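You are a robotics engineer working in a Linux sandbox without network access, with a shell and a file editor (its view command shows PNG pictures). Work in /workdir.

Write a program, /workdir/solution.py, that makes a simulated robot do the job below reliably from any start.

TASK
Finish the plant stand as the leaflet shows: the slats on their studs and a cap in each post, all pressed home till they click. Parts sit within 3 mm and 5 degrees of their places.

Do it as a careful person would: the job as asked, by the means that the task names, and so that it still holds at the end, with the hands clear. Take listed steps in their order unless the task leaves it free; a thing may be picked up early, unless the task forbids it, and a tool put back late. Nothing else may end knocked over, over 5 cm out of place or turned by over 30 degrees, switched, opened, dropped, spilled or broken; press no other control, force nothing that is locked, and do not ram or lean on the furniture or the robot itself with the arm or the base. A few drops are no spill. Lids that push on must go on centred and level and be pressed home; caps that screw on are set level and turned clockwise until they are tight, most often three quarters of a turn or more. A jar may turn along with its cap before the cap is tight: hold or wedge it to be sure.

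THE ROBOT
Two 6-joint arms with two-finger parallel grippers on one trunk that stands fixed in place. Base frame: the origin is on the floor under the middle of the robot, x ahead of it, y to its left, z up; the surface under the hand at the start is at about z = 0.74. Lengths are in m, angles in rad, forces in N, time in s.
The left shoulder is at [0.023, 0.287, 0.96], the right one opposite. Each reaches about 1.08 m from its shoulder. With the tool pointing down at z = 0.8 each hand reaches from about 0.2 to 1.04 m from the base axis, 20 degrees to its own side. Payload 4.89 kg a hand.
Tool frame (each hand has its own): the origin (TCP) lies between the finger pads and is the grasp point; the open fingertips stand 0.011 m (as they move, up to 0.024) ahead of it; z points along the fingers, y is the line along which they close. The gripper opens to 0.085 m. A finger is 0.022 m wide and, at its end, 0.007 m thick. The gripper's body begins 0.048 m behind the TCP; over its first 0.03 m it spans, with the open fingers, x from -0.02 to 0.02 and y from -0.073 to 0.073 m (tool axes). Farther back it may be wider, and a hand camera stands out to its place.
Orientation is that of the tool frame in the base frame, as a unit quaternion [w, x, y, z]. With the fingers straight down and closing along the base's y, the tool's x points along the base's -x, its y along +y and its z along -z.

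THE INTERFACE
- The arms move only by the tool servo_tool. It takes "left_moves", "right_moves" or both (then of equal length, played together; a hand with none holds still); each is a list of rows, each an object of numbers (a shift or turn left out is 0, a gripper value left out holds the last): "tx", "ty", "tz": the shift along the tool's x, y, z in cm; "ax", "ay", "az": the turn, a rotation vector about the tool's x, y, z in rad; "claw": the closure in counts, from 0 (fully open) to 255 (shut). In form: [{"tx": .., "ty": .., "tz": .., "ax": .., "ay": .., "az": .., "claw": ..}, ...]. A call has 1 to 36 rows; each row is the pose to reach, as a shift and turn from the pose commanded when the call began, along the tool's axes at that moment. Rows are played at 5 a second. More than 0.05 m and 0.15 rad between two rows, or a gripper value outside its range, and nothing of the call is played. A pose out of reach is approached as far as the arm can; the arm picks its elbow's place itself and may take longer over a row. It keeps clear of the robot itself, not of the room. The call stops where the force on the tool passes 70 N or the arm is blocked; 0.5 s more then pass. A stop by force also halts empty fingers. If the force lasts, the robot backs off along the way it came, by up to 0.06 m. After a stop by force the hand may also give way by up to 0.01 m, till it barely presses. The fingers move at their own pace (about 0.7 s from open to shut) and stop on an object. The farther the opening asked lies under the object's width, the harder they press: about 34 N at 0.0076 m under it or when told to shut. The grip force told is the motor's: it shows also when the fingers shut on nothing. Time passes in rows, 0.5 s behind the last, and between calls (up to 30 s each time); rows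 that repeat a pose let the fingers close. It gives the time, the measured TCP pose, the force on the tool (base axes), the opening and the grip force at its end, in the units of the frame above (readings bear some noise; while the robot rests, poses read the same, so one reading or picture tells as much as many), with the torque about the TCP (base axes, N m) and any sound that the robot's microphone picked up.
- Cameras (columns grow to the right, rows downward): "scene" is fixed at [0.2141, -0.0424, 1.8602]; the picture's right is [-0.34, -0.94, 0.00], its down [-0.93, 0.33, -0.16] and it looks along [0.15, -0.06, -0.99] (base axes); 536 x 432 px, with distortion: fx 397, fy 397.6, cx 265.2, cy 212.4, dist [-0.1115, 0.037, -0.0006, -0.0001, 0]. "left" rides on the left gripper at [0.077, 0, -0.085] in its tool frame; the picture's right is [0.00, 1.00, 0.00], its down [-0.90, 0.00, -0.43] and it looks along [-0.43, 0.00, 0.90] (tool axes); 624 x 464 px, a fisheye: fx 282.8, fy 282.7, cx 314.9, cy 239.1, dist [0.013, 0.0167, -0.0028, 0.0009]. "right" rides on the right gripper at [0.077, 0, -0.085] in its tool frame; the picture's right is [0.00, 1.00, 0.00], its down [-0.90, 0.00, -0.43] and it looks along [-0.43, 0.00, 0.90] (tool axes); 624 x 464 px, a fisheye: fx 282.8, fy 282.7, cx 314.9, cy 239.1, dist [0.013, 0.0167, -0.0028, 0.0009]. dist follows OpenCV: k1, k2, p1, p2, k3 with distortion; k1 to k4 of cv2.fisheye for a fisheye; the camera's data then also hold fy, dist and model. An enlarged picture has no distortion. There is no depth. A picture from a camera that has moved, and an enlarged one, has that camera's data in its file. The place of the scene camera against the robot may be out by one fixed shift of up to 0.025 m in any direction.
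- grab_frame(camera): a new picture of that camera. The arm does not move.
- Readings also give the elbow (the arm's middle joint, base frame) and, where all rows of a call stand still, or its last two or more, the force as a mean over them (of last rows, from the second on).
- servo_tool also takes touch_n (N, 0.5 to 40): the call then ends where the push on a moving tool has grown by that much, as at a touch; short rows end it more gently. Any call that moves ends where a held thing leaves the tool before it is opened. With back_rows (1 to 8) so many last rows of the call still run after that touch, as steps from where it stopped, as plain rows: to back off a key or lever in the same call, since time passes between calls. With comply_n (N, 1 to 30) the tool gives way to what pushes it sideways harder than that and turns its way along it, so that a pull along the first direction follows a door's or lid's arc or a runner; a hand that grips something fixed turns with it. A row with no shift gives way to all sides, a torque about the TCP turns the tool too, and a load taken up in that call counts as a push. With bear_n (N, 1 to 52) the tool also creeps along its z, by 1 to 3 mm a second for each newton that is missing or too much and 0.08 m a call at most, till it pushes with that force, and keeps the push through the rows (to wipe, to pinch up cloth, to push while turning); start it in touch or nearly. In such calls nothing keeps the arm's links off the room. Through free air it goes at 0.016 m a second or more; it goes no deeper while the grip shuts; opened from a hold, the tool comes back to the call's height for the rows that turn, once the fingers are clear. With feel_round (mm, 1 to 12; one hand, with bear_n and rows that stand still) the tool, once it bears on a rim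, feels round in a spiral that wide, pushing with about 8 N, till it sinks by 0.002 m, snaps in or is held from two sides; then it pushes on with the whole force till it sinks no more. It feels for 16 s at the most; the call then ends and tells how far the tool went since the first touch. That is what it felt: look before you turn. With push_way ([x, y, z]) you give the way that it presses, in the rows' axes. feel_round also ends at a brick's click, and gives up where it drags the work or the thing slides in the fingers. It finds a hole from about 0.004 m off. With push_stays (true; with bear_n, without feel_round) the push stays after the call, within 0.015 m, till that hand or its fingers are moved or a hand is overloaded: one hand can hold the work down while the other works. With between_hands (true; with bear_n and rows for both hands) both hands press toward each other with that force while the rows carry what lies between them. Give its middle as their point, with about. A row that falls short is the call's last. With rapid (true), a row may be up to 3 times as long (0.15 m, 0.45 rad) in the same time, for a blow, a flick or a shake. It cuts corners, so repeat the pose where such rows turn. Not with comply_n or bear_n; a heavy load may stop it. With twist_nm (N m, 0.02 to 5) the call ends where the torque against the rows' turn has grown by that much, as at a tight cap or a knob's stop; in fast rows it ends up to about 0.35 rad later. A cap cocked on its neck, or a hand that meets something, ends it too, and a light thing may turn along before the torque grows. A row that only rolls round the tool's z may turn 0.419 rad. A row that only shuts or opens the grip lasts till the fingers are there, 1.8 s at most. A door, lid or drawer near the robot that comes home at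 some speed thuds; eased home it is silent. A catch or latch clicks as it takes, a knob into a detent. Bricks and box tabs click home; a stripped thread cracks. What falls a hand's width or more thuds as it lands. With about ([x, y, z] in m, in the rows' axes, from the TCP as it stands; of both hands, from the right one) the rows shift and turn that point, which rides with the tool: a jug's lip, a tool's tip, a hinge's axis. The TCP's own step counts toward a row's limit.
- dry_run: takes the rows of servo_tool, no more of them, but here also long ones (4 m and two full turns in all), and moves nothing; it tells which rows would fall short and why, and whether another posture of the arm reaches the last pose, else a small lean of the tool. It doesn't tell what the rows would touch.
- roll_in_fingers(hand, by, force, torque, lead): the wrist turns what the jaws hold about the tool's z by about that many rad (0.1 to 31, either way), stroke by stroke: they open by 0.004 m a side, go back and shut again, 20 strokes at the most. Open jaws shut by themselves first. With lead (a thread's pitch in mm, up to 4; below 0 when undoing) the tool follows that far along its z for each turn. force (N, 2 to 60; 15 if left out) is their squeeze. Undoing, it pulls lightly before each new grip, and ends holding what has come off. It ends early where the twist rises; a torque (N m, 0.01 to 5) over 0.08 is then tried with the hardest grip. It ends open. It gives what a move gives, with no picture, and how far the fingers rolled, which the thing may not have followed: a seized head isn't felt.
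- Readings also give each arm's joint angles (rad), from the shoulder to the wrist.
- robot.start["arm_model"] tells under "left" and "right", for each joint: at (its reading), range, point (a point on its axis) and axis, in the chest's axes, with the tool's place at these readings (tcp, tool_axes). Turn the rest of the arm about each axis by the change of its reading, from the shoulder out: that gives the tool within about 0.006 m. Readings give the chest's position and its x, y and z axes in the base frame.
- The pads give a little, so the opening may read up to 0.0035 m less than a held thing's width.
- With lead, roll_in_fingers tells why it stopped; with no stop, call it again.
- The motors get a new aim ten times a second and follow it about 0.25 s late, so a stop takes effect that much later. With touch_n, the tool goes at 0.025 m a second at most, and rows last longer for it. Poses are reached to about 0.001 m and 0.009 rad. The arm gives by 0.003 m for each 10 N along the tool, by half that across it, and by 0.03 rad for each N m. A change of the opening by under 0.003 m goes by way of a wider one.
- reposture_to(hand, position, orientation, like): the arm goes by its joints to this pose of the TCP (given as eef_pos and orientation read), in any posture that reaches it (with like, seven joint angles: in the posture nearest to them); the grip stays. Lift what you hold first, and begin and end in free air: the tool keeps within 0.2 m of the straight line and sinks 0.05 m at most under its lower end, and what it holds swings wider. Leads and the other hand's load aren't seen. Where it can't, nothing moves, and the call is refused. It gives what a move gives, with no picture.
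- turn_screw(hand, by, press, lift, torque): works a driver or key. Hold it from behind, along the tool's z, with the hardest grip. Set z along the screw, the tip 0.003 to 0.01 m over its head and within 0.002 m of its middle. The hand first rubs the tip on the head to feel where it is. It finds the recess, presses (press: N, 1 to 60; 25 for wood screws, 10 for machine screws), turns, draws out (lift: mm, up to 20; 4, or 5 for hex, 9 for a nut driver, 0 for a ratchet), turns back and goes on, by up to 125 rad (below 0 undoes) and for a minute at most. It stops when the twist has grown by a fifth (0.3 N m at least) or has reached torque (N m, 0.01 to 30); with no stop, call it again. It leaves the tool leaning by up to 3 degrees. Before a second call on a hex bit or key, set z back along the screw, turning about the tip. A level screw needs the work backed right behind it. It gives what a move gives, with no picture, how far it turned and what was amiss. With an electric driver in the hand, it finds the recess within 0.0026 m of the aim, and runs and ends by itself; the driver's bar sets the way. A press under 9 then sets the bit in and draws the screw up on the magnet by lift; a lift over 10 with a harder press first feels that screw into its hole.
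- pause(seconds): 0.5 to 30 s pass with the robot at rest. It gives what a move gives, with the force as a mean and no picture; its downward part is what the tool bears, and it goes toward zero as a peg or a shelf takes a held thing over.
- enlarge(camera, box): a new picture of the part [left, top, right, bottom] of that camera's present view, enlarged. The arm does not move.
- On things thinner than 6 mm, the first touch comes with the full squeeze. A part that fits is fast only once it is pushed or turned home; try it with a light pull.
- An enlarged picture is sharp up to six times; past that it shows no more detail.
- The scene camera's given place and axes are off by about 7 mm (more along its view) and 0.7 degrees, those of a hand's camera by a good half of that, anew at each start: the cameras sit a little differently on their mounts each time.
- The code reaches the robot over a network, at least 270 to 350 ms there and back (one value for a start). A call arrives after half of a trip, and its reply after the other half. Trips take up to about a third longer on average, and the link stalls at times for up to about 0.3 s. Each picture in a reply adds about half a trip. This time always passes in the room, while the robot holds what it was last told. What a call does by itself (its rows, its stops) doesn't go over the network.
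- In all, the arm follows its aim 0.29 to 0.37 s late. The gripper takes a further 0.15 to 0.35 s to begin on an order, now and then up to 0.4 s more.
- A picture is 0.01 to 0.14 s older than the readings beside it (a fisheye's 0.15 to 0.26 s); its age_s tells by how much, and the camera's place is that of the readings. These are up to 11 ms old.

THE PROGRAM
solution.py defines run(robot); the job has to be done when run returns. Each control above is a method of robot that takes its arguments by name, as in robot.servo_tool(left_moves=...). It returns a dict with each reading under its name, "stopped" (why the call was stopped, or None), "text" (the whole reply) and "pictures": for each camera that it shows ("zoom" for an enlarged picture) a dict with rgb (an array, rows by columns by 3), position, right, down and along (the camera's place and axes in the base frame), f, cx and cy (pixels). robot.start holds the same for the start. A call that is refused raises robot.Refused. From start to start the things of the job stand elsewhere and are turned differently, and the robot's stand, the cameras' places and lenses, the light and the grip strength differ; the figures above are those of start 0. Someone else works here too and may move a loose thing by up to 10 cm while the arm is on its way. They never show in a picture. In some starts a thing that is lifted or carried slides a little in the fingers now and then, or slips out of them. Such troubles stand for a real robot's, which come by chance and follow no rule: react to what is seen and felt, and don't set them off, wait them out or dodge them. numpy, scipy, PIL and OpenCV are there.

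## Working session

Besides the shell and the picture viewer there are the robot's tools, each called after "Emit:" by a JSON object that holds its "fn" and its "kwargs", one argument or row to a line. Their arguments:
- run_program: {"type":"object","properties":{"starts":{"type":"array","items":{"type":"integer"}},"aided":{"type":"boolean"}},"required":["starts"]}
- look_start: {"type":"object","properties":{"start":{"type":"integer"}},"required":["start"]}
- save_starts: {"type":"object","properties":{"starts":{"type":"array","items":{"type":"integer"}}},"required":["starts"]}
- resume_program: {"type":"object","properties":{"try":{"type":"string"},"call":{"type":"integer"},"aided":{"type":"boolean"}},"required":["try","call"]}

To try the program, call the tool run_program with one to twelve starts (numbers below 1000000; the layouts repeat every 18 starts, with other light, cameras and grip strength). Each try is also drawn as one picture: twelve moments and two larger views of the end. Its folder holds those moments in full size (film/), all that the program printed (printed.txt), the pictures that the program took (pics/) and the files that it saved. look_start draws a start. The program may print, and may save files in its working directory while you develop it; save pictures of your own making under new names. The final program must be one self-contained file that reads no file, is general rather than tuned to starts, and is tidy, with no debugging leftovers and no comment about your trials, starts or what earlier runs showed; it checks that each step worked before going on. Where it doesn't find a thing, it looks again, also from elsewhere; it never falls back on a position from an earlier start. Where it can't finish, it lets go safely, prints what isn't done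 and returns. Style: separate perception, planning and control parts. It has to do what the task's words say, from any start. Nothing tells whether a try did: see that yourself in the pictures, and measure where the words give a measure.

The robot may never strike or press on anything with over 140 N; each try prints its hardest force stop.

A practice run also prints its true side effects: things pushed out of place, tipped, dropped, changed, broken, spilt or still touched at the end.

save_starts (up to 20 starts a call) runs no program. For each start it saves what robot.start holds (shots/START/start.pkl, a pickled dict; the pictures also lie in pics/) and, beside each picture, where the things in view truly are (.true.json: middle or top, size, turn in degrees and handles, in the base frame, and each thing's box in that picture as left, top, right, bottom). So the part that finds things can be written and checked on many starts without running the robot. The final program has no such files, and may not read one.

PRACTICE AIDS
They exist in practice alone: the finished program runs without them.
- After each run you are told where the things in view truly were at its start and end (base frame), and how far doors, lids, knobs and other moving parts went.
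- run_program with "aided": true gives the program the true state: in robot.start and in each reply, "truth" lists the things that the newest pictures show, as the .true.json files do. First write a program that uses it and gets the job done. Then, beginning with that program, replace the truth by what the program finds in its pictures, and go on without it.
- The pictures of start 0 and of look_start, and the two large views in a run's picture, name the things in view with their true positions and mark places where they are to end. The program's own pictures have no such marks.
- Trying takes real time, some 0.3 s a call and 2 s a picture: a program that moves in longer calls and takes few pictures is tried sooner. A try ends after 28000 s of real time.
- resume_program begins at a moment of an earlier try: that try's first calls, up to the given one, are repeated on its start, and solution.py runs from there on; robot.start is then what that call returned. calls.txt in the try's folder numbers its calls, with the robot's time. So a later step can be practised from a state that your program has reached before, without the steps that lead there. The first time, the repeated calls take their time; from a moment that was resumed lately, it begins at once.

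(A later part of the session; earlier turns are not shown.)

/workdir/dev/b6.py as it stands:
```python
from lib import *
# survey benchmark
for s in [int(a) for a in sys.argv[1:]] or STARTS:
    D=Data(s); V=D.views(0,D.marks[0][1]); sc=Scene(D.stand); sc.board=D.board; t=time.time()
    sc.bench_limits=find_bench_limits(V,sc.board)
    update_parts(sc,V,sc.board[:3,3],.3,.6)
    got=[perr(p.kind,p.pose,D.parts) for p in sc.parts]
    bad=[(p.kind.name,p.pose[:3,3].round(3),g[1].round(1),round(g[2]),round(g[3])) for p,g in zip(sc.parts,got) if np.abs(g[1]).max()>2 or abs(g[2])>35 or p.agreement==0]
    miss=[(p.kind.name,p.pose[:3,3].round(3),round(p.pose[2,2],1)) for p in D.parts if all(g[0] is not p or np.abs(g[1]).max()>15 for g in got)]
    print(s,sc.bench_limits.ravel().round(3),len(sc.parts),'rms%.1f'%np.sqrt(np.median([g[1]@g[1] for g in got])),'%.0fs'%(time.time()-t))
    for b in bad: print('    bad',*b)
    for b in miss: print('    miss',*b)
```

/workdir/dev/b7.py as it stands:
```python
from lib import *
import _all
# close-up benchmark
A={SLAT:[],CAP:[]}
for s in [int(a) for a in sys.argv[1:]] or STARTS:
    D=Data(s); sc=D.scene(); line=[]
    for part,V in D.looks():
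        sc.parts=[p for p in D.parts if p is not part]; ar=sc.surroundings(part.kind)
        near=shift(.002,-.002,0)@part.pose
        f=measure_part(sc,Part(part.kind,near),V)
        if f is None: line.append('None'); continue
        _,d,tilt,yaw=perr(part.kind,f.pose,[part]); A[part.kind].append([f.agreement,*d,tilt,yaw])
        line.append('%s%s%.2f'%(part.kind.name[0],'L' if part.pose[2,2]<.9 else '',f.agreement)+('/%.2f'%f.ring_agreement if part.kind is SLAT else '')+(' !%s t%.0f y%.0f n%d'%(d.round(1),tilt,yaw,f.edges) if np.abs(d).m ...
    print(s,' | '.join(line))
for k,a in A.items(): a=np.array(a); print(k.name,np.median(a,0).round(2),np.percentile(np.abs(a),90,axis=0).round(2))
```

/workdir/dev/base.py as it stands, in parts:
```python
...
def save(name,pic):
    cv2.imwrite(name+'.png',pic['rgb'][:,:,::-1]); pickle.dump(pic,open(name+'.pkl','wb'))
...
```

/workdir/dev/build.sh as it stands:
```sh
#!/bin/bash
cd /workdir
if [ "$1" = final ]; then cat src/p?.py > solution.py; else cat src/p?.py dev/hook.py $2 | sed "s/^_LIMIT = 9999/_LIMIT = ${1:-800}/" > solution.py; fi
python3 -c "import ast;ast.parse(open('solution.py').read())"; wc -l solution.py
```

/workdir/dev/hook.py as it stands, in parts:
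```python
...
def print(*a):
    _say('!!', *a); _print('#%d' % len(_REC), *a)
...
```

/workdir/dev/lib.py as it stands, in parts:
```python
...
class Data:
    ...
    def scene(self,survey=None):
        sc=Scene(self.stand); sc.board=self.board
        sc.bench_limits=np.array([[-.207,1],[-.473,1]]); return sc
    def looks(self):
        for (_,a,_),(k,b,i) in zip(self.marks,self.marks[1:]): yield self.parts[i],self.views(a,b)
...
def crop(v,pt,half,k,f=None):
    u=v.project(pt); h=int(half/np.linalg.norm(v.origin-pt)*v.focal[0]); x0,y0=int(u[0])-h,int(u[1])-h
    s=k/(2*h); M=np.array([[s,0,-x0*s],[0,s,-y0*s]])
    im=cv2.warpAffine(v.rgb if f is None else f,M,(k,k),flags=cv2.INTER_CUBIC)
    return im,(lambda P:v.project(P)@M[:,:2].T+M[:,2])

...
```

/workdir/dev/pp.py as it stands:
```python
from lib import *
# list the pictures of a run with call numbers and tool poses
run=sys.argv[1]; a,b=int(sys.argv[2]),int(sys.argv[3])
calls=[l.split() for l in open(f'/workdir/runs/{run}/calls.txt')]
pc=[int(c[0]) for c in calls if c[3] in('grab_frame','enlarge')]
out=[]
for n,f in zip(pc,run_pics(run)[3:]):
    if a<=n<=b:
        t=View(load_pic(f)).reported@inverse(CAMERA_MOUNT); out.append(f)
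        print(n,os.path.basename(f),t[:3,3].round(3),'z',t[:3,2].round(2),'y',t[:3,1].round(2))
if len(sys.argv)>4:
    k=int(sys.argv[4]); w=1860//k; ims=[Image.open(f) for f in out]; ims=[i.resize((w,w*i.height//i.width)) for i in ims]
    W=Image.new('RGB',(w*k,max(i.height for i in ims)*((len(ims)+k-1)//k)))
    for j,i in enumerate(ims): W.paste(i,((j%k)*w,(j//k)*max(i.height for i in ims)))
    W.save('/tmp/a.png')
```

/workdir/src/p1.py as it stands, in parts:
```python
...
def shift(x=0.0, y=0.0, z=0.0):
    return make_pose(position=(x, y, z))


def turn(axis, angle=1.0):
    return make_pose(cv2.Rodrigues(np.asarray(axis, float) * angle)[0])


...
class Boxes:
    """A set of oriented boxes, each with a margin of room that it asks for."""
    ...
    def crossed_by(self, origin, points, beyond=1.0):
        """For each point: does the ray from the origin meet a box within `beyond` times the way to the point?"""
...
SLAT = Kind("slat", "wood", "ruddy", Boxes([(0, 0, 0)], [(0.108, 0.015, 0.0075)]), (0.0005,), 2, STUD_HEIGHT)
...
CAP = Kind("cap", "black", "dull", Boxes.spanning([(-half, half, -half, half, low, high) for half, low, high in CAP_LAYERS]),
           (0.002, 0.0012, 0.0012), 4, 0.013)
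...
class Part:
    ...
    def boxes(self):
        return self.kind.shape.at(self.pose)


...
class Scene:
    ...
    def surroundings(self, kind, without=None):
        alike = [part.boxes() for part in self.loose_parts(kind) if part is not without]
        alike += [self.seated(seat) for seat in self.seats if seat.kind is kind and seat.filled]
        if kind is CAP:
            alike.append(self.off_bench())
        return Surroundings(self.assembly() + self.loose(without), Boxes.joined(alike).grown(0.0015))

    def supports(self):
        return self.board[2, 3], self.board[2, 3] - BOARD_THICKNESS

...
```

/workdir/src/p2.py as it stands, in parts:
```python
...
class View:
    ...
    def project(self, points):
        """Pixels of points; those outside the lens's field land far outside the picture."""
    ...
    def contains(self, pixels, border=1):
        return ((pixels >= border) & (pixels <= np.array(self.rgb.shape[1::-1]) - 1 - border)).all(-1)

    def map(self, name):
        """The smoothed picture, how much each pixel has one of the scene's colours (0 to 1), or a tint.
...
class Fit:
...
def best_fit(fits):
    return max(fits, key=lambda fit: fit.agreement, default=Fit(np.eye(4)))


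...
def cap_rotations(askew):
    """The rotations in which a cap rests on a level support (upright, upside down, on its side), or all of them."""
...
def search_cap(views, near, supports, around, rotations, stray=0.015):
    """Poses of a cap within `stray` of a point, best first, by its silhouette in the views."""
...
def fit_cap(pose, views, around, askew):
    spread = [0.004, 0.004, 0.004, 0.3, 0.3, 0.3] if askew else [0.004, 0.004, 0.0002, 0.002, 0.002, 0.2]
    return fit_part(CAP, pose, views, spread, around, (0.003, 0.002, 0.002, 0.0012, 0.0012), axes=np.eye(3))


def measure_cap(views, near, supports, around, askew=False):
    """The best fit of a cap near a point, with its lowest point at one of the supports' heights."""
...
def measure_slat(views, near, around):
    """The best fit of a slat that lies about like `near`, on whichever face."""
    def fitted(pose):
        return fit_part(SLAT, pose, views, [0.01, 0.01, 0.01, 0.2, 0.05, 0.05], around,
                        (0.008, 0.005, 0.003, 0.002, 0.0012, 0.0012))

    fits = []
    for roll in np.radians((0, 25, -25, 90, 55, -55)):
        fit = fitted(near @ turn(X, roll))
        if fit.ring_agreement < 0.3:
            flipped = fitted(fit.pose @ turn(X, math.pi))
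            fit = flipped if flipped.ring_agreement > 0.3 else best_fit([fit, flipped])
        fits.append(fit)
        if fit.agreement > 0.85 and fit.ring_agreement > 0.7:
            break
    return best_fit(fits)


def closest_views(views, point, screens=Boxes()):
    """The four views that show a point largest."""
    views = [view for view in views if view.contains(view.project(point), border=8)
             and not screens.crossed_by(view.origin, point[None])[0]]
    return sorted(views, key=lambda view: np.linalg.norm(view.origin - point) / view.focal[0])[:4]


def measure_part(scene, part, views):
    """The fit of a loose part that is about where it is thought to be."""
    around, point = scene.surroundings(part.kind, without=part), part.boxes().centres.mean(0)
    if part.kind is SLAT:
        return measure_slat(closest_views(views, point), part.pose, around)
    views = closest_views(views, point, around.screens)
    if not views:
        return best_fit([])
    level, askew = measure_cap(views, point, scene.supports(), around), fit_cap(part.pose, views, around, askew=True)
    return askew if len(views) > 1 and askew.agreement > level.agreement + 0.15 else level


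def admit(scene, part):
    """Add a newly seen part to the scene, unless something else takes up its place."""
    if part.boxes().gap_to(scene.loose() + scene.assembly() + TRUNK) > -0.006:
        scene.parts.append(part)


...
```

```bash
cd /workdir; sleep 30; cat /tmp/b6.txt | tail -8; python3 - <<'EOF'
s=open('src/p2.py').read()
s=s.replace("key=lambda fit: fit.agreement, default=Fit","key=lambda fit: fit.agreement + 0.2 * fit.ring_agreement, default=Fit")
s=s.replace('''        if fit.ring_agreement < 0.3:
            flipped = fitted(fit.pose @ turn(X, math.pi))
            fit = flipped if flipped.ring_agreement > 0.3 else best_fit([fit, flipped])
''','''        if fit.ring_agreement < 0.3:
            fit = best_fit([fit, fitted(fit.pose @ turn(X, math.pi))])
''')
open('src/p2.py','w').write(s)
EOF
cat > dev/t9.py <<'EOF'
from lib import *
D=Data(24); sc=D.scene()
part,V=list(D.looks())[-1]
sc.parts=[p for p in D.parts if p is not part]; ar=sc.surroundings(CAP)
near=(shift(.002,-.002,0)@part.pose); pt=Part(CAP,near).boxes().centres.mean(0)
G=search_cap(V,pt,sc.supports(),ar,cap_rotations(False))
for sc_,p in G[:25]: print('%.2f'%sc_,p[:3,2].round(2),((p-part.pose)[:3,3]*1000).round(1))
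print([('%.2f'%s_,((p-part.pose)[:3,3]*1000).round(1)) for s_,p in G if p[2,2]>.9][:3])
ims=[]
for v in V:
    im,pr=crop(v,pt,.04,400); ims.append(im); ims.append(crop(v,pt,.04,400,np.dstack([(v.map('black')*255).astype(np.uint8)]*3))[0])
Image.fromarray(np.hstack(ims)).save('/tmp/a.png')
EOF
python3 dev/t9.py
```

```text
    bad slat [ 0.639 -0.284  0.757] [-0.7  0.5 -0.2] 175 175
    bad slat [0.64  0.401 0.757] [0.4 0.5 0.4] 179 179
24 [-0.206  1.    -0.47   0.542] 12 rms1.4 15s
26 [-0.206  1.    -0.468  1.   ] 12 rms1.0 14s
    bad cap [ 0.46  -0.468  0.753] [1.3 2.  0.4] 77 77
33 [-0.206  1.    -0.472  0.546] 12 rms0.8 15s
    bad slat [ 0.888 -0.336  0.758] [-2.2 -0.6  1. ] 7 7
    bad slat [0.817 0.474 0.748] [0.1 0.2 0.7] 178 178
0.73 [0. 0. 1.] [-2.   0.  -0.8]
0.70 [0. 0. 1.] [-1.   1.  -0.8]
0.69 [0. 0. 1.] [-1.   1.  -0.8]
0.68 [0.84 0.49 0.22] [ 4.5  5.2 -5.1]
0.68 [0.75 0.63 0.22] [ 3.9  7.1 -5.1]
0.67 [ 0.49 -0.84  0.22] [ 3.2 -3.5 -5.1]
0.67 [0.63 0.75 0.22] [ 4.1  5.9 -5.1]
0.67 [0.92 0.33 0.22] [ 4.   3.2 -5.1]
0.67 [-0.84  0.49  0.22] [-5.5  4.2 -5.1]
0.67 [-0.49 -0.84  0.22] [-4.2 -3.5 -5.1]
0.66 [-0.63 -0.75  0.22] [-5.1 -2.9 -5.1]
0.66 [ 0.33 -0.92  0.22] [ 1.2 -4.  -5.1]
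0.66 [0. 0. 1.] [-1.   2.  -0.8]
0.66 [-0.75  0.63  0.22] [-4.9  6.1 -5.1]
0.66 [-0.33 -0.92  0.22] [-3.2 -3.  -5.1]
0.66 [ 0.63 -0.75  0.22] [ 4.1 -2.9 -5.1]
0.65 [0.49 0.84 0.22] [ 3.2  6.5 -5.1]
0.65 [-0.63  0.75  0.22] [-4.1  7.9 -5.1]
0.65 [ 0.17 -0.96  0.22] [ 0.1 -3.2 -5.1]
0.65 [0. 0. 1.] [-2.   1.  -0.8]
0.65 [-0.17 -0.96  0.22] [-2.1 -2.2 -5.1]
0.65 [0.96 0.17 0.22] [ 3.2  3.1 -5.1]
0.64 [-0.92  0.33  0.22] [-6.   4.2 -5.1]
0.64 [-0.   -0.97  0.22] [-2.  -2.3 -5.1]
0.63 [0.97 0.   0.22] [ 2.3  2.  -5.1]
[('0.73', array([-2. ,  0. , -0.8])), ('0.70', array([-1. ,  1. , -0.8])), ('0.69', array([-1. ,  1. , -0.8]))]
```

View /tmp/a.png

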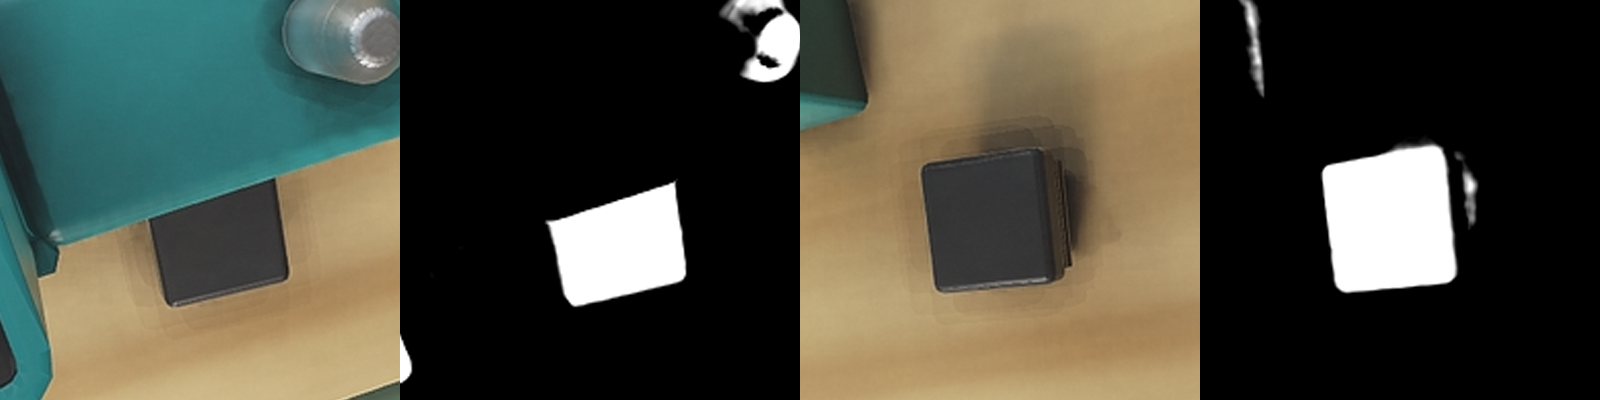

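```bash
cd /workdir; python3 - <<'EOF'
s=open('src/p2.py').read()
a=s.index('def closest_views'); b=s.index('def admit')
s=s[:a]+'''def closest_views(views, point, screens=Boxes()):
    """The four views that show a point best."""
    def grain(view):
        hidden = (view.blind + screens).crossed_by(view.origin, point[None])[0]
        return (1 + 3 * hidden) * np.linalg.norm(view.origin - point) / view.focal[0]

    return sorted((view for view in views if view.contains(view.project(point), border=8)), key=grain)[:4]


def measure_part(scene, part, views):
    """The fit of a loose part that is about where it is thought to be."""
    around, point = scene.surroundings(part.kind, without=part), part.boxes().centres.mean(0)
    views = closest_views(views, point, around.screens)
    if not views:
        return Fit(part.pose)
    if part.kind is SLAT:
        return measure_slat(views, part.pose, around)
    level, askew = measure_cap(views, point, scene.supports(), around), fit_cap(part.pose, views, around, askew=True)
    return askew if askew.agreement > level.agreement + 0.15 else level


'''+s[b:]
open('src/p2.py','w').write(s)
EOF
(python3 -u dev/b6.py 5 17 21 33 > /tmp/b6.txt 2>&1 &) ; time python3 dev/b7.py 24 5 17; sleep 60; cat /tmp/b6.txt; dev/build.sh 700
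```

```text
24 s0.88/1.00 | s0.97/0.99 ![-0.2  1.2 -0.5] t14 y14 n314 | cL0.88 | c0.75 | c0.90 | c0.91 | c0.85 | c0.88
5 s0.96/1.00 | s0.80/1.00 | c0.84 | c0.64 | c0.81 | cL0.67 | cL0.88 | cL0.57
17 s0.88/0.98 | s0.84/1.00 ![0.1 0.3 0.2] t5 y5 n332 | c1.00 | cL0.71 | cL0.53 | c0.94 | c0.77 | c0.86
slat [ 0.88 -0.09  0.04  0.26  0.4   0.41] [0.97 0.74 0.85 0.54 9.66 9.67]
cap [ 0.85 -0.13  0.35 -0.59  0.    0.22] [0.92 0.78 1.12 0.88 0.01 0.73]
5 [-0.206  1.    -0.47   1.   ] 12 rms0.7 13s
17 [-0.206  1.    -0.47   0.544] 12 rms1.0 17s
    bad slat [ 0.49  -0.336  0.762] [ 0.4 -0.7  5. ] 154 154
21 [-0.206  1.    -0.472  1.   ] 12 rms0.8 16s
33 [-0.206  1.    -0.472  0.546] 12 rms0.7 17s
2009 solution.py
real	0m10.750s
user	0m10.503s
sys	0m0.131s
```

Emit:
{"fn": "run_program", "kwargs": {
  "starts": [5,16,6,17],
  "aided": true
}}

```text
start 5: the program ran to its end; ended at 1555 s after 587 calls; force stops 0; side effects: none; picture: runs/012_start5/film.png
truly, at the start (base frame, m): wooden slat middle [0.49, 0.235, 0.757], turned -90.0 degrees; wooden slat middle [0.49, 0.3, 0.757], turned -90.0 degrees; wooden slat middle [0.49, 0.365, 0.757], turned -90.0 degrees; wooden slat middle [0.49, -0.255, 0.757], turned -90.0 degrees; wooden slat middle [0.481, -0.36, 0.757], turned -75.0 degrees; wooden slat middle [0.471, -0.439, 0.747], turned 89.0 degrees; square tube cap middle [0.299, 0.11, 0.761], turned -76.0 degrees; square tube cap middle [0.326, 0.056, 0.761], turned -178.0 degrees; square tube cap middle [0.353, 0.23, 0.761], turned -118.0 degrees; square tube cap middle [0.266, -0.173, 0.752], turned 98.0 degrees; square tube cap middle [0.287, -0.47, 0.751], turned 74.0 degrees; square tube cap middle [0.261, -0.263, 0.752], turned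 -163.0 degrees; stand leaflet middle [0.774, -0.037, 0.873], turned -97.0 degrees; stand frame middle [0.48, -0.01, 0.823], turned -90.0 degrees
truly, at the end (base frame, m): wooden slat middle [0.48, 0.028, 0.823], turned -90.0 degrees; wooden slat middle [0.48, 0.075, 0.823], turned -90.0 degrees; wooden slat middle [0.479, 0.122, 0.823], turned -90.0 degrees; wooden slat middle [0.48, -0.048, 0.883], turned -90.0 degrees; wooden slat middle [0.48, -0.095, 0.883], turned -90.0 degrees; wooden slat middle [0.48, -0.142, 0.883], turned 90.0 degrees; square tube cap middle [0.384, 0.16, 0.835], turned -89.0 degrees; square tube cap middle [0.575, -0.01, 0.895], turned -180.0 degrees; square tube cap middle [0.574, 0.16, 0.835], turned -90.0 degrees; square tube cap middle [0.385, -0.01, 0.895], turned 180.0 degrees; square tube cap middle [0.575, -0.18, 0.895], turned 180.0 degrees; square tube cap middle [0.385, -0.18, 0.895], turned 90.0 degrees; red tape gun middle [0.464, 0.564, 0.769], turned 10.0 degrees
truly, parts that move: fittings carton right wall turns from 90 (shut) to 0 (open) degrees: 2 at the start, 2 to 2 on the way, 2 at the end; fittings carton back top flap turns from 90 (shut) to 0 (open) degrees: 0 at the start, 0 to 0 on the way, 0 at the end; fittings carton back wall turns from 90 (shut) to 0 (open) degrees: 178 at the start, 178 to 178 on the way, 178 at the end; fittings carton right bottom flap turns from 90 (shut) to 0 (open) degrees: -0 at the start, -0 to -0 on the way, -0 at the end
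#401 cap 5: there is no free way for the right hand
#402 there is no place to lay the cap down
#429 cap 5: there is no free way for the left hand
#511 cap 6: the cap has left the fingers
#587 All slats and caps have clicked home.
calls 587

start 16: the program ran to its end; ended at 1329 s after 507 calls; force stops 0; side effects: none; picture: runs/012_start16/film.png
truly, at the start (base frame, m): wooden slat middle [0.44, 0.235, 0.757], turned -90.0 degrees; wooden slat middle [0.44, 0.3, 0.757], turned -90.0 degrees; wooden slat middle [0.414, 0.397, 0.757], turned -90.0 degrees; wooden slat middle [0.44, -0.255, 0.757], turned -90.0 degrees; wooden slat middle [0.44, -0.32, 0.757], turned -90.0 degrees; wooden slat middle [0.44, -0.385, 0.757], turned -90.0 degrees; square tube cap middle [0.258, 0.154, 0.761], turned -98.0 degrees; square tube cap middle [0.211, 0.039, 0.752], turned 103.0 degrees; square tube cap middle [0.254, 0.36, 0.761], turned 172.0 degrees; square tube cap middle [0.219, 0.072, 0.752], turned -169.0 degrees; square tube cap middle [0.402, -0.443, 0.751], turned 40.0 degrees; square tube cap middle [0.248, -0.26, 0.761], turned -29.0 degrees; stand leaflet middle [0.733, -0.007, 0.873], turned -87.0 degrees; stand frame middle [0.43, -0.01, 0.823], turned -90.0 degrees; red tape gun middle [0.414, 0.564, 0.769], turned 10.0 degrees; stand parts board middle [0.405, -0.01, 0.745], turned -90.0 degrees
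truly, at the end (base frame, m): wooden slat middle [0.43, 0.027, 0.822], turned -90.0 degrees; wooden slat middle [0.43, 0.075, 0.823], turned -90.0 degrees; wooden slat middle [0.43, 0.123, 0.822], turned -90.0 degrees; wooden slat middle [0.43, -0.047, 0.882], turned -90.0 degrees; wooden slat middle [0.43, -0.095, 0.883], turned -90.0 degrees; wooden slat middle [0.43, -0.143, 0.882], turned -90.0 degrees; square tube cap middle [0.525, 0.16, 0.835], turned -90.0 degrees; square tube cap middle [0.335, -0.01, 0.895], turned 90.0 degrees; square tube cap middle [0.525, -0.01, 0.895], turned 90.0 degrees; square tube cap middle [0.335, 0.16, 0.835], turned -180.0 degrees; square tube cap middle [0.525, -0.18, 0.895], turned 90.0 degrees; square tube cap middle [0.335, -0.18, 0.895], turned 1.0 degrees; red tape gun middle [0.414, 0.564, 0.769], turned 10.0 degrees
truly, parts that move: fittings carton right top flap turns from 90 (shut) to 0 (open) degrees: -0 at the start, -0 to -0 on the way, -0 at the end; fittings carton right wall turns from 90 (shut) to 0 (open) degrees: 2 at the start, 2 to 2 on the way, 2 at the end; fittings carton right bottom flap turns from 90 (shut) to 0 (open) degrees: -0 at the start, -0 to -0 on the way, -0 at the end; fittings carton back top flap turns from 90 (shut) to 0 (open) degrees: 0 at the start, 0 to 0 on the way, 0 at the end; fittings carton back wall turns from 90 (shut) to 0 (open) degrees: 178 at the start, 178 to 178 on the way, 178 at the end; fittings carton back bottom flap turns from 90 (shut) to 0 (open) degrees: 0 at the start, 0 to 0 on the way, 0 at the end
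#507 Mounted and pressed, but not heard to click: low slat 3, high slat 3
calls 507

start 6: the program ran to its end; ended at 1221 s after 509 calls; force stops 0; side effects: none; picture: runs/012_start6/film.png
truly, at the start (base frame, m): wooden slat middle [0.902, 0.067, 0.757], turned -135.0 degrees; wooden slat middle [0.948, 0.113, 0.757], turned -135.0 degrees; wooden slat middle [0.971, 0.285, 0.747], turned 45.0 degrees; wooden slat middle [0.555, -0.279, 0.757], turned -135.0 degrees; wooden slat middle [0.509, -0.325, 0.757], turned -135.0 degrees; wooden slat middle [0.37, -0.349, 0.754], turned 54.0 degrees; square tube cap middle [0.813, 0.31, 0.752], turned -84.0 degrees; square tube cap middle [0.984, 0.2, 0.761], turned 31.0 degrees; square tube cap middle [0.679, 0.082, 0.761], turned -109.0 degrees; square tube cap middle [0.438, -0.127, 0.761], turned 31.0 degrees; square tube cap middle [0.431, -0.195, 0.761], turned -162.0 degrees; square tube cap middle [0.595, -0.032, 0.761], turned -50.0 degrees; stand frame middle [0.721, -0.099, 0.823], turned -135.0 degrees; stand leaflet middle [0.856, -0.383, 0.873], turned -141.0 degrees
truly, at the end (base frame, m): wooden slat middle [0.748, -0.072, 0.823], turned -135.0 degrees; wooden slat middle [0.782, -0.039, 0.823], turned -135.0 degrees; wooden slat middle [0.815, -0.006, 0.823], turned 45.0 degrees; wooden slat middle [0.695, -0.126, 0.883], turned -135.0 degrees; wooden slat middle [0.628, -0.193, 0.883], turned -135.0 degrees; wooden slat middle [0.661, -0.159, 0.883], turned 45.0 degrees; square tube cap middle [0.774, 0.088, 0.835], turned 135.0 degrees; square tube cap middle [0.909, -0.046, 0.835], turned 44.0 degrees; square tube cap middle [0.654, -0.032, 0.895], turned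 -135.0 degrees; square tube cap middle [0.534, -0.152, 0.895], turned 45.0 degrees; square tube cap middle [0.668, -0.287, 0.895], turned -135.0 degrees; square tube cap middle [0.789, -0.166, 0.895], turned -45.0 degrees
truly, parts that move: fittings carton right bottom flap turns from 90 (shut) to 0 (open) degrees: -0 at the start, -0 to -0 on the way, -0 at the end; fittings carton right wall turns from 90 (shut) to 0 (open) degrees: 2 at the start, 2 to 2 on the way, 2 at the end; fittings carton back bottom flap turns from 90 (shut) to 0 (open) degrees: 0 at the start, 0 to 0 on the way, 0 at the end; fittings carton back top flap turns from 90 (shut) to 0 (open) degrees: 0 at the start, 0 to 0 on the way, 0 at the end
#178 high slat 1: the slat has left the fingers
#340 cap 2: the cap has left the fingers
#509 All slats and caps have clicked home.
calls 509

start 17: the program ran to its end; ended at 1697 s after 700 calls; force stops 0; side effects: ps plug5 is still touched; picture: runs/012_start17/film.png
truly, at the start (base frame, m): wooden slat middle [0.49, 0.285, 0.757], turned -90.0 degrees; wooden slat middle [0.49, 0.35, 0.757], turned -90.0 degrees; wooden slat middle [0.49, 0.415, 0.757], turned -90.0 degrees; wooden slat middle [0.49, -0.205, 0.757], turned -90.0 degrees; wooden slat middle [0.515, -0.277, 0.757], turned 86.0 degrees; wooden slat middle [0.49, -0.335, 0.757], turned -90.0 degrees; square tube cap middle [0.317, -0.029, 0.761], turned 100.0 degrees; square tube cap middle [0.263, 0.175, 0.752], turned -99.0 degrees; square tube cap middle [0.274, 0.439, 0.752], turned 75.0 degrees; square tube cap middle [0.293, -0.272, 0.761], turned 30.0 degrees; square tube cap middle [0.541, -0.407, 0.751], turned -13.0 degrees;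 square tube cap middle [0.44, -0.401, 0.751], turned -121.0 degrees; stand frame middle [0.48, 0.04, 0.823], turned -90.0 degrees; stand leaflet middle [0.768, 0.061, 0.873], turned -84.0 degrees; stand parts board middle [0.455, 0.04, 0.745], turned -90.0 degrees
truly, at the end (base frame, m): wooden slat middle [0.48, 0.125, 0.823], turned -90.0 degrees; wooden slat middle [0.48, 0.077, 0.822], turned -90.0 degrees; wooden slat middle [0.48, 0.172, 0.822], turned -90.0 degrees; wooden slat middle [0.48, -0.045, 0.883], turned -90.0 degrees; wooden slat middle [0.48, -0.093, 0.882], turned 90.0 degrees; wooden slat middle [0.48, 0.002, 0.882], turned -90.0 degrees; square tube cap middle [0.317, -0.029, 0.761], turned 100.0 degrees; square tube cap middle [0.385, 0.21, 0.835], turned 90.0 degrees; square tube cap middle [0.575, 0.21, 0.835], turned -180.0 degrees; square tube cap middle [0.293, -0.272, 0.761], turned 30.0 degrees; square tube cap middle [0.541, -0.407, 0.751], turned -13.0 degrees; square tube cap middle [0.44, -0.4, 0.782], turned -120.0 degrees; stand frame middle [0.48, 0.04, 0.823], turned -90.0 degrees; stand parts board middle [0.455, 0.04, 0.745], turned -90.0 degrees
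truly, parts that move: fittings carton right bottom flap turns from 90 (shut) to 0 (open) degrees: -0 at the start, -0 to -0 on the way, -0 at the end; fittings carton back wall turns from 90 (shut) to 0 (open) degrees: 178 at the start, 178 to 178 on the way, 178 at the end; fittings carton back bottom flap turns from 90 (shut) to 0 (open) degrees: 0 at the start, 0 to 0 on the way, 0 at the end; fittings carton right wall turns from 90 (shut) to 0 (open) degrees: 2 at the start, 2 to 2 on the way, 2 at the end; fittings carton back top flap turns from 90 (shut) to 0 (open) degrees: 0 at the start, 0 to 0 on the way, 0 at the end
#64 low slat 1: the slat is no longer where it was
#104 low slat 2: the stand's posts are not to be seen
#170 low slat 2: the stand's posts are not to be seen
#212 low slat 2: the seat of low slat 2 cannot be made out
#242 low slat 2: the stand's posts are not to be seen
#287 low slat 2: the stand's posts are not to be seen
#623 cap 2: there is no free way for the right hand
cut at the call limit
calls 700
```

```bash
cd /workdir; ls runs | tail -5; grep -v "measure_part" runs/012_start17/log.txt | sed -n 1,130p | cut -c1-200
```

```text
011_start9
012_start16
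012_start17
012_start5
012_start6
#0 find_stand 0.88 [482.  40.] 
#18 calibrate n18 mount[-0.3 -1.8  6.4  7.5 -0.5  8.1] typ0.22 z750.2 err[0.5 0.  0.7] yaw0/-90 tilt0/0 
#18 calibrate n18 mount[-0.2 -2.1  6.2  5.6 -1.   8.4] typ0.24 z750.2 err[ 0.5 -0.   0.7] yaw-0/-90 tilt0/0 
#41 calibrate n16 mount[-3.8  2.4  3.9  1.9 -6.4 -4.3] typ0.16 z749.5 err[0.3 0.8 0. ] yaw-0/-90 tilt0/0 
#41 calibrate n16 mount[-4.   2.5  3.8  2.  -5.3 -4.3] typ0.16 z749.6 err[0.3 0.8 0.1] yaw-0/-90 tilt0/0 
#57 find_board [-24.   0.   0.] 
#57 admit slat [ 490.3 -204.   757.3] ag0.77 True err[0.3 1.  0.3] yaw0/-90 tilt1/0 
#57 admit slat [489.7 285.7 754.5] ag0.71 True err[-0.3  0.7 -2.5] yaw0/-90 tilt2/0 
#57 admit slat [ 490.7 -336.1  760.5] ag0.53 True err[ 0.7 -1.1  3.5] yaw-0/-90 tilt21/0 
#57 admit slat [ 514.9 -276.6  757.1] ag0.75 True err[-0.1  0.4  0.1] yaw176/86 tilt1/0 
#57 admit slat [490.4 415.1 756.6] ag0.64 True err[ 0.4  0.1 -0.4] yaw0/-90 tilt173/0 
#57 admit slat [490.5 350.  757.6] ag0.63 True err[ 0.5 -0.   0.6] yaw-0/-90 tilt0/0 
#57 admit cap [ 439.9 -400.   757.2] ag0.76 True err[-0.1  1.  -0.3] yaw59/-121 tilt0/0 
#57 admit cap [ 293.4 -271.5  766.7] ag0.83 True err[ 0.4  0.5 -0.8] yaw31/30 tilt0/0 
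#57 admit cap [317.6 -28.8 766.9] ag0.82 True err[ 0.6  0.2 -0.6] yaw10/100 tilt0/0 
#57 admit cap [ 541.2 -406.1  757.1] ag0.81 True err[ 0.2  0.9 -0.4] yaw78/-13 tilt0/0 
#57 admit cap [269.2 440.9 752.8] ag0.53 True err[ 1.3  0.3 -0.6] yaw165/75 tilt77/77 
#57 admit cap [259.4 175.4 756. ] ag0.85 True err[-2.1  0.5 -2.3] yaw-15/-99 tilt14/77 
#57 update_parts 6 slats 6 caps (28s)
#62 update_parts 6 slats 6 caps 
#62 plan_transfer === low slat 1 left seat lean1/0 open52 cost0.17 
!! low slat 1: the slat is no longer where it was
#68 admit slat [411.4 262.9 756.7] ag0.97 True err[ 0.4 -0.1 -0.3] yaw-1/-90 tilt5/0 
#68 update_parts 6 slats 6 caps 
#68 plan_transfer === low slat 1 left seat lean1/0 open52 cost0.20 
#73 feel   F5 left-0.1 off[-0.5  0.2 -0.1] f[0.5 0.4 0.3] 
#74 set_opening   0.0 -> 30.2 f[-0.4  0.3  0.3] 
#75 feel   F8 left0.2 off[ 0.7  0.3 -0.2] f[-0.5 -1.  -0.6] 
#77 measure_held ag0.79/0.88 n138 d[ 0.3 -0.2  0.4 -0.3 -0.2  0.4] err[-0.4 -0.5  0.1] yaw-0/-90 tilt0/1 
#77 relocate n2 moved[-0.3 -1.1 -1.9] err[ 0.  -0.2  0.1] yaw-0/-90 tilt0/0
#79 settle   off[-0.  -0.2  0.3 -0.3  3.8  0.1] bias[ 0.2 -0.1 -0.2] 
#80 feel   F5 left1.0 off[0.4 0.5 1. ] f[-1.4  0.   2.6] 
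      #81 238.0 ['heard: snap']
#81 feel   F16 left4.5 off[-0.1 -0.4  4.5] f[-5.8  1.5 14. ] 
#82 set_opening   33.8 -> 33.9 f[0.6 0.2 0.7] 
#86 feel   F5 left-1.1 off[ 0.2 -0.3 -1.1] f[-0.4 -0.9 -0.2] 
#87 feel   F20 left17.9 off[ 0.1 -0.2 17.9] f[0.5 0.1 0.9] 
#92 update_parts 5 slats 6 caps 
#92 plan_transfer === low slat 2 left seat lean0/0 open52 cost0.11 
#96 feel   F5 left0.2 off[0.6 0.1 0.2] f[-0.4  0.4 -0.3] 
#97 set_opening   0.0 -> 29.9 f[ 0.7 -0.9  0.5] 
#98 feel   F8 left1.5 off[ 0.  -0.9 -1.5] f[ 0.2 -0.3 -0.8] 
#100 measure_held ag0.82/0.85 n138 d[ 0.1 -0.1  0.   0.   1.3 -1.1] err[-0.6  0.3  0.5] yaw-0/-90 tilt0/1 
#100 relocate n1 moved[-0.  -0.4  1. ] err[-0.  -0.6  0.1] yaw-0/-90 tilt0/0
#104 relocate n0 moved[0. 0. 0.] err[-0.   0.4  0.1] yaw-0/-90 tilt0/0
!! low slat 2: the stand's posts are not to be seen
#108 feel   F3 left2.6 off[-1.   0.8  2.6] f[-0.1  0.3 -0.3] 
#109 set_opening   40.7 -> 41.3 f[0.6 0.2 0.1] 
#114 update_parts 5 slats 6 caps 
#114 plan_transfer === low slat 2 left seat lean1/0 open52 cost0.78 
#117 feel   F5 left0.3 off[-0.6  0.2  0.3] f[-0.1  0.2 -0.2] 
#118 set_opening   0.0 -> 30.0 f[-0.4  0.5 -0.4] 
#119 feel   F8 left-0.1 off[ 0.9 -0.5  0.1] f[-0.1  0.5 -0.1] 
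#121 measure_held ag0.79/0.79 n87 d[-1.2 -0.1  0.4  0.4  6.1  3.9] err[ 1.4 -0.8  0.1] yaw-0/-90 tilt0/1 
#121 relocate n2 moved[-0.2 -1.   0.6] err[-0.3 -0.6  0.1] yaw-0/-90 tilt0/0
#126 settle   off[-0.4 -0.9 -0.9 -1.6  4.  -6.9] bias[ 0.3 -0.1 -0.2] 
#127 feel   F5 left10.6 off[ 0.3 -0.6 10.6] f[ 1.9 -0.2 -0.8] 
#130 measure_held ag0.85/0.83 n87 d[-0.8 -0.1  0.3 -0.   7.2  0.7] err[ 2.1 -0.3 -1. ] yaw-0/-90 tilt0/1 
#130 relocate n2 moved[-0.  -0.2 -1.6] err[-0.3 -0.9  0.1] yaw-0/-90 tilt0/0
#135 settle   off[ 0.1  0.4 -0.4 -5.6 -2.8  0.2] bias[ 0.3 -0.2 -0.3] 
#136 feel   F5 left9.7 off[1.4 0.5 9.7] f[ 4.4 -0.1 -1.1] 
#139 measure_held ag0.88/0.83 n88 d[-0.2  0.  -0.2 -0.2  1.9 -0.6] err[ 2.2 -0.6 -1. ] yaw0/-90 tilt0/1 
#139 relocate n2 moved[0.2 0.2 0.9] err[-0.1 -0.7  0.1] yaw-0/-90 tilt0/0
#144 settle   off[ 0.2 -0.7  0.8 -3.8 -2.9 -1.5] bias[ 0.4 -0.2 -0.4] 
#145 feel   F5 left11.3 off[ 0.3 -0.6 11.3] f[-0.2 -0.1 -0.2] 
#148 measure_held ag0.82/0.75 n89 d[-0.3 -0.1 -0.1 -0.1  9.9 -2. ] err[ 2.7 -0.6 -0.7] yaw0/-90 tilt1/0 
#148 relocate n2 moved[-0.2 -0.1  0.5] err[-0.3 -0.7  0.1] yaw-0/-90 tilt0/0
#153 settle   off[-0.4  0.1 -0.5  0.1 -3.  -1. ] bias[ 0.3 -0.3 -0.3] 
#154 feel   F5 left9.3 off[0.6 0.5 9.3] f[ 1.5 -1.  -0.9] 
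#157 measure_held ag0.80/0.75 n88 d[ 0.1  0.1 -0.6 -0.3 13.6 -1.4] err[ 3.1 -0.5 -0.9] yaw-0/-90 tilt1/1 
#157 relocate n2 moved[ 0.1 -0.1 -0.4] err[-0.2 -0.8  0.1] yaw-0/-90 tilt0/0
#162 settle   off[-0.1  0.3  0.7 -0.1  6.6 -2.8] bias[ 0.5 -0.3 -0.2] 
#163 feel   F5 left11.5 off[ 1.2 -0.8 11.5] f[ 0.8 -0.7 -0.3] 
#166 measure_held ag0.77/0.71 n88 d[ 0.   0.  -0.1  0.   8.4  1.5] err[ 3.2  0.1 -0.3] yaw-0/-90 tilt0/1 
#166 relocate n1 moved[-0.2 -0.   0.2] err[-0.3 -0.8  0.1] yaw-0/-90 tilt0/0
#170 relocate n0 moved[0. 0. 0.] err[-0.3  0.2  0.1] yaw-0/-90 tilt0/0
!! low slat 2: the stand's posts are not to be seen
#174 feel   F3 left1.2 off[0.2 0.2 1.2] f[0.8 0.4 1.6] 
#175 set_opening   40.8 -> 41.1 f[0.8 0.7 0.2] 
#181 update_parts 5 slats 6 caps 
#181 plan_transfer === low slat 2 right seat lean1/0 open52 cost0.49 
#185 feel   F5 left-0.4 off[ 0.2  0.6 -0.4] f[ 0.1 -1.3 -0.8] 
#186 set_opening   0.0 -> 30.0 f[-0.2  0.8 -1. ] 
#187 feel   F8 left0.5 off[-0.5 -0.6 -0.5] f[ 0.5  0.6 -0.1] 
#190 measure_held ag0.88/1.00 n88 d[ 0.3 -0.3 -0.1 -0.2 -1.7 -2.1] err[-0.2  0.3 -0.1] yaw0/-90 tilt1/0 
#190 relocate n1 moved[ 0.3  0.3 -0.1] err[-0.1  0.4  0.1] yaw-0/-90 tilt0/0
#194 relocate n2 moved[-0.7  0.9  5.5] err[-0.8  1.3  0.1] yaw0/-90 tilt0/0
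#196 measure_held ag0.89/1.00 n88 d[ 0.  -0.1  0.1 -0.1 -1.6  1.1] err[-0.1  0.8 -0.7] yaw-0/-90 tilt0/1 
#196 relocate n1 moved[ 0.5 -0.3  0.8] err[-0.2  1.   0.1] yaw0/-90 tilt0/0
#200 relocate n2 moved[-0.1  0.5 -0.8] err[-0.3  1.5  0.1] yaw0/-90 tilt0/0
#202 measure_held ag0.88/1.00 n90 d[ 0.1 -0.   0.3 -0.2 -0.3  0.6] err[-0.2  0.8 -0.8] yaw-0/-90 tilt0/1 
#202 relocate n1 moved[ 0.4 -0.3  0.2] err[0.  1.2 0.1] yaw0/-90 tilt0/0
#206 relocate n1 moved[-0.3  0.2 -1.7] err[-0.3  1.4  0.1] yaw0/-90 tilt0/0
#208 measure_held ag0.88/1.00 n90 d[ 0.1  0.2 -0.1 -0.   1.6  0.9] err[-0.7  0.4 -0.8] yaw-0/-90 tilt0/1 
#208 relocate n1 moved[ 0.2 -0.3  1.2] err[-0.   1.   0.1] yaw0/-90 tilt0/0
#212 relocate n2 moved[-0.4  0.2 -1.2] err[-0.5  1.3  0.1] yaw0/-90 tilt0/0
!! low slat 2: the seat of low slat 2 cannot be made out
#216 feel   F3 left1.9 off[-0.3  0.1  1.9] f[0.4 0.1 0.8] 
#217 set_opening   40.8 -> 41.1 f[ 0.1  0.4 -0.1] 
#223 update_parts 5 slats 6 caps 
#223 plan_transfer === low slat 2 right seat lean1/0 open52 cost0.50 
#227 feel   F5 left-1.8 off[-0.   1.6 -1.8] f[ 0.4 -0.4 -0.9] 
#228 set_opening   0.0 -> 29.9 f[-0.7  0.1 -0.6] 
#229 feel   F8 left-0.9 off[ 0.5 -0.6  0.9] f[ 0.7  0.2 -0.8] 
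#232 measure_held ag0.91/0.83 n88 d[-0.  -0.1  0.8  0.3 -3.5  2.6] err[ 0.   0.6 -0.7] yaw180/90 tilt0/1 
#232 relocate n1 moved[ 0.5 -0.4 -0. ] err[0.  0.8 0.1] yaw0/-90 tilt0/0
#236 relocate n2 moved[-0.5  0.6  2.6] err[-0.5  1.5  0.1] yaw0/-90 tilt0/0
#238 measure_held ag0.91/0.83 n88 d[ 0.2 -0.1 -0.   0.1  2.7 -0. ] err[-0.7  0.6 -0.6] yaw180/90 tilt0/1 
#238 relocate n1 moved[ 0.3 -0.4  0.2] err[-0.2  1.1  0.1] yaw0/-90 tilt0/0
#242 relocate n0 moved[0. 0. 0.] err[-0.2  1.1  0.1] yaw0/-90 tilt0/0
!! low slat 2: the stand's posts are not to be seen
#249 feel   F3 left1.7 off[-0.5 -1.3  1.7] f[ 0.3 -0.6  0.4] 
#250 set_opening   40.7 -> 41.3 f[0.8 0.4 0.7] 
#255 update_parts 5 slats 6 caps 
#255 plan_transfer === low slat 2 right seat lean1/0 open44 cost0.73 
#260 feel   F5 left-1.2 off[-0.3 -0.1 -1.2] f[0.5 0.7 0.1] 
#261 set_opening   0.0 -> 29.9 f[-0.3  0.8  0.4] 
#262 feel   F8 left-0.5 off[0.6 0.6 0.5] f[-0.3  0.4 -0.5] 
#265 measure_held ag0.94/0.90 n87 d[ 0.2 -0.3  0.6 -0.1 -6.7  3.9] err[-0.8  0.3 -0.6] yaw0/-89 tilt1/1 
#265 relocate n1 moved[ 0.   0.1 -0.3] err[-0.1  1.2  0.1] yaw0/-90 tilt0/0
#269 relocate n2 moved[ 0.6  2.3 -4.3] err[0.5 1.5 0.1] yaw-0/-90 tilt0/0
#271 measure_held ag0.92/0.83 n87 d[-0.1 -0.   0.4  0.2  8.7  0.9] err[-0.6  0.8 -1.8] yaw-1/-91 tilt1/1 
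#271 relocate n1 moved[-0.6 -1.4  2.8] err[-0.1  0.1  0.1] yaw-0/-90 tilt0/0
#275 relocate n1 moved[1.2 0.3 0.5] err[1.1 0.4 0.1] yaw-0/-90 tilt0/0
#277 measure_held ag0.96/1.00 n83 d[ 0.2  0.1 -0.6  0.  -6.6 -0.7] err[ 0.2  0.5 -0.5] yaw-0/-90 tilt0/1 
#277 relocate n1 moved[-1.  0.  2.] err[0.1 0.5 0.1] yaw-0/-90 tilt0/0
#281 relocate n2 moved[-0.6  1.   6.4] err[-0.5  1.5  0.1] yaw0/-90 tilt0/0
#283 measure_held ag0.96/0.96 n85 d[ 0.2 -0.1  0.1 -0.2  1.6  1.5] err[-0.4  0.7 -0.8] yaw0/-90 tilt0/1 
#283 relocate n1 moved[ 0.5 -0.4  0.3] err[0.  1.1 0.1] yaw0/-90 tilt0/0
#287 relocate n0 moved[0. 0. 0.] err[ 0.  -0.9  0.1] yaw-0/-90 tilt0/0
```

```bash
cd /workdir; python3 dev/pp.py 012_start17 99 131 3 | cut -c1-150
```

```text
100 128_left.png [0.48  0.174 0.942] z [ 0.01 -0.01 -1.  ] y [ 0.    1.   -0.01]
102 131_left.png [0.473 0.095 1.108] z [ 0.   -0.21 -0.98] y [ 0.    0.98 -0.21]
104 133_left.png [0.538 0.034 1.108] z [-0.22 -0.01 -0.98] y [-0.98 -0.01  0.22]
112 142_zoom.png [0.434 0.233 0.903] z [-0.    0.22 -0.98] y [-0.    0.98  0.22]
114 145_zoom.png [0.443 0.266 0.903] z [-0.16 -0.15 -0.98] y [ 0.85  0.49 -0.21]
116 147_left.png [0.442 0.261 0.831] z [ 0.01  0.02 -1.  ] y [0.01 1.   0.02]
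121 153_left.png [0.511 0.172 0.942] z [-0.  0. -1.] y [-0.  1.  0.]
130 162_left.png [0.508 0.173 0.944] z [ 0.01  0.   -1.  ] y [-0.  1.  0.]
```

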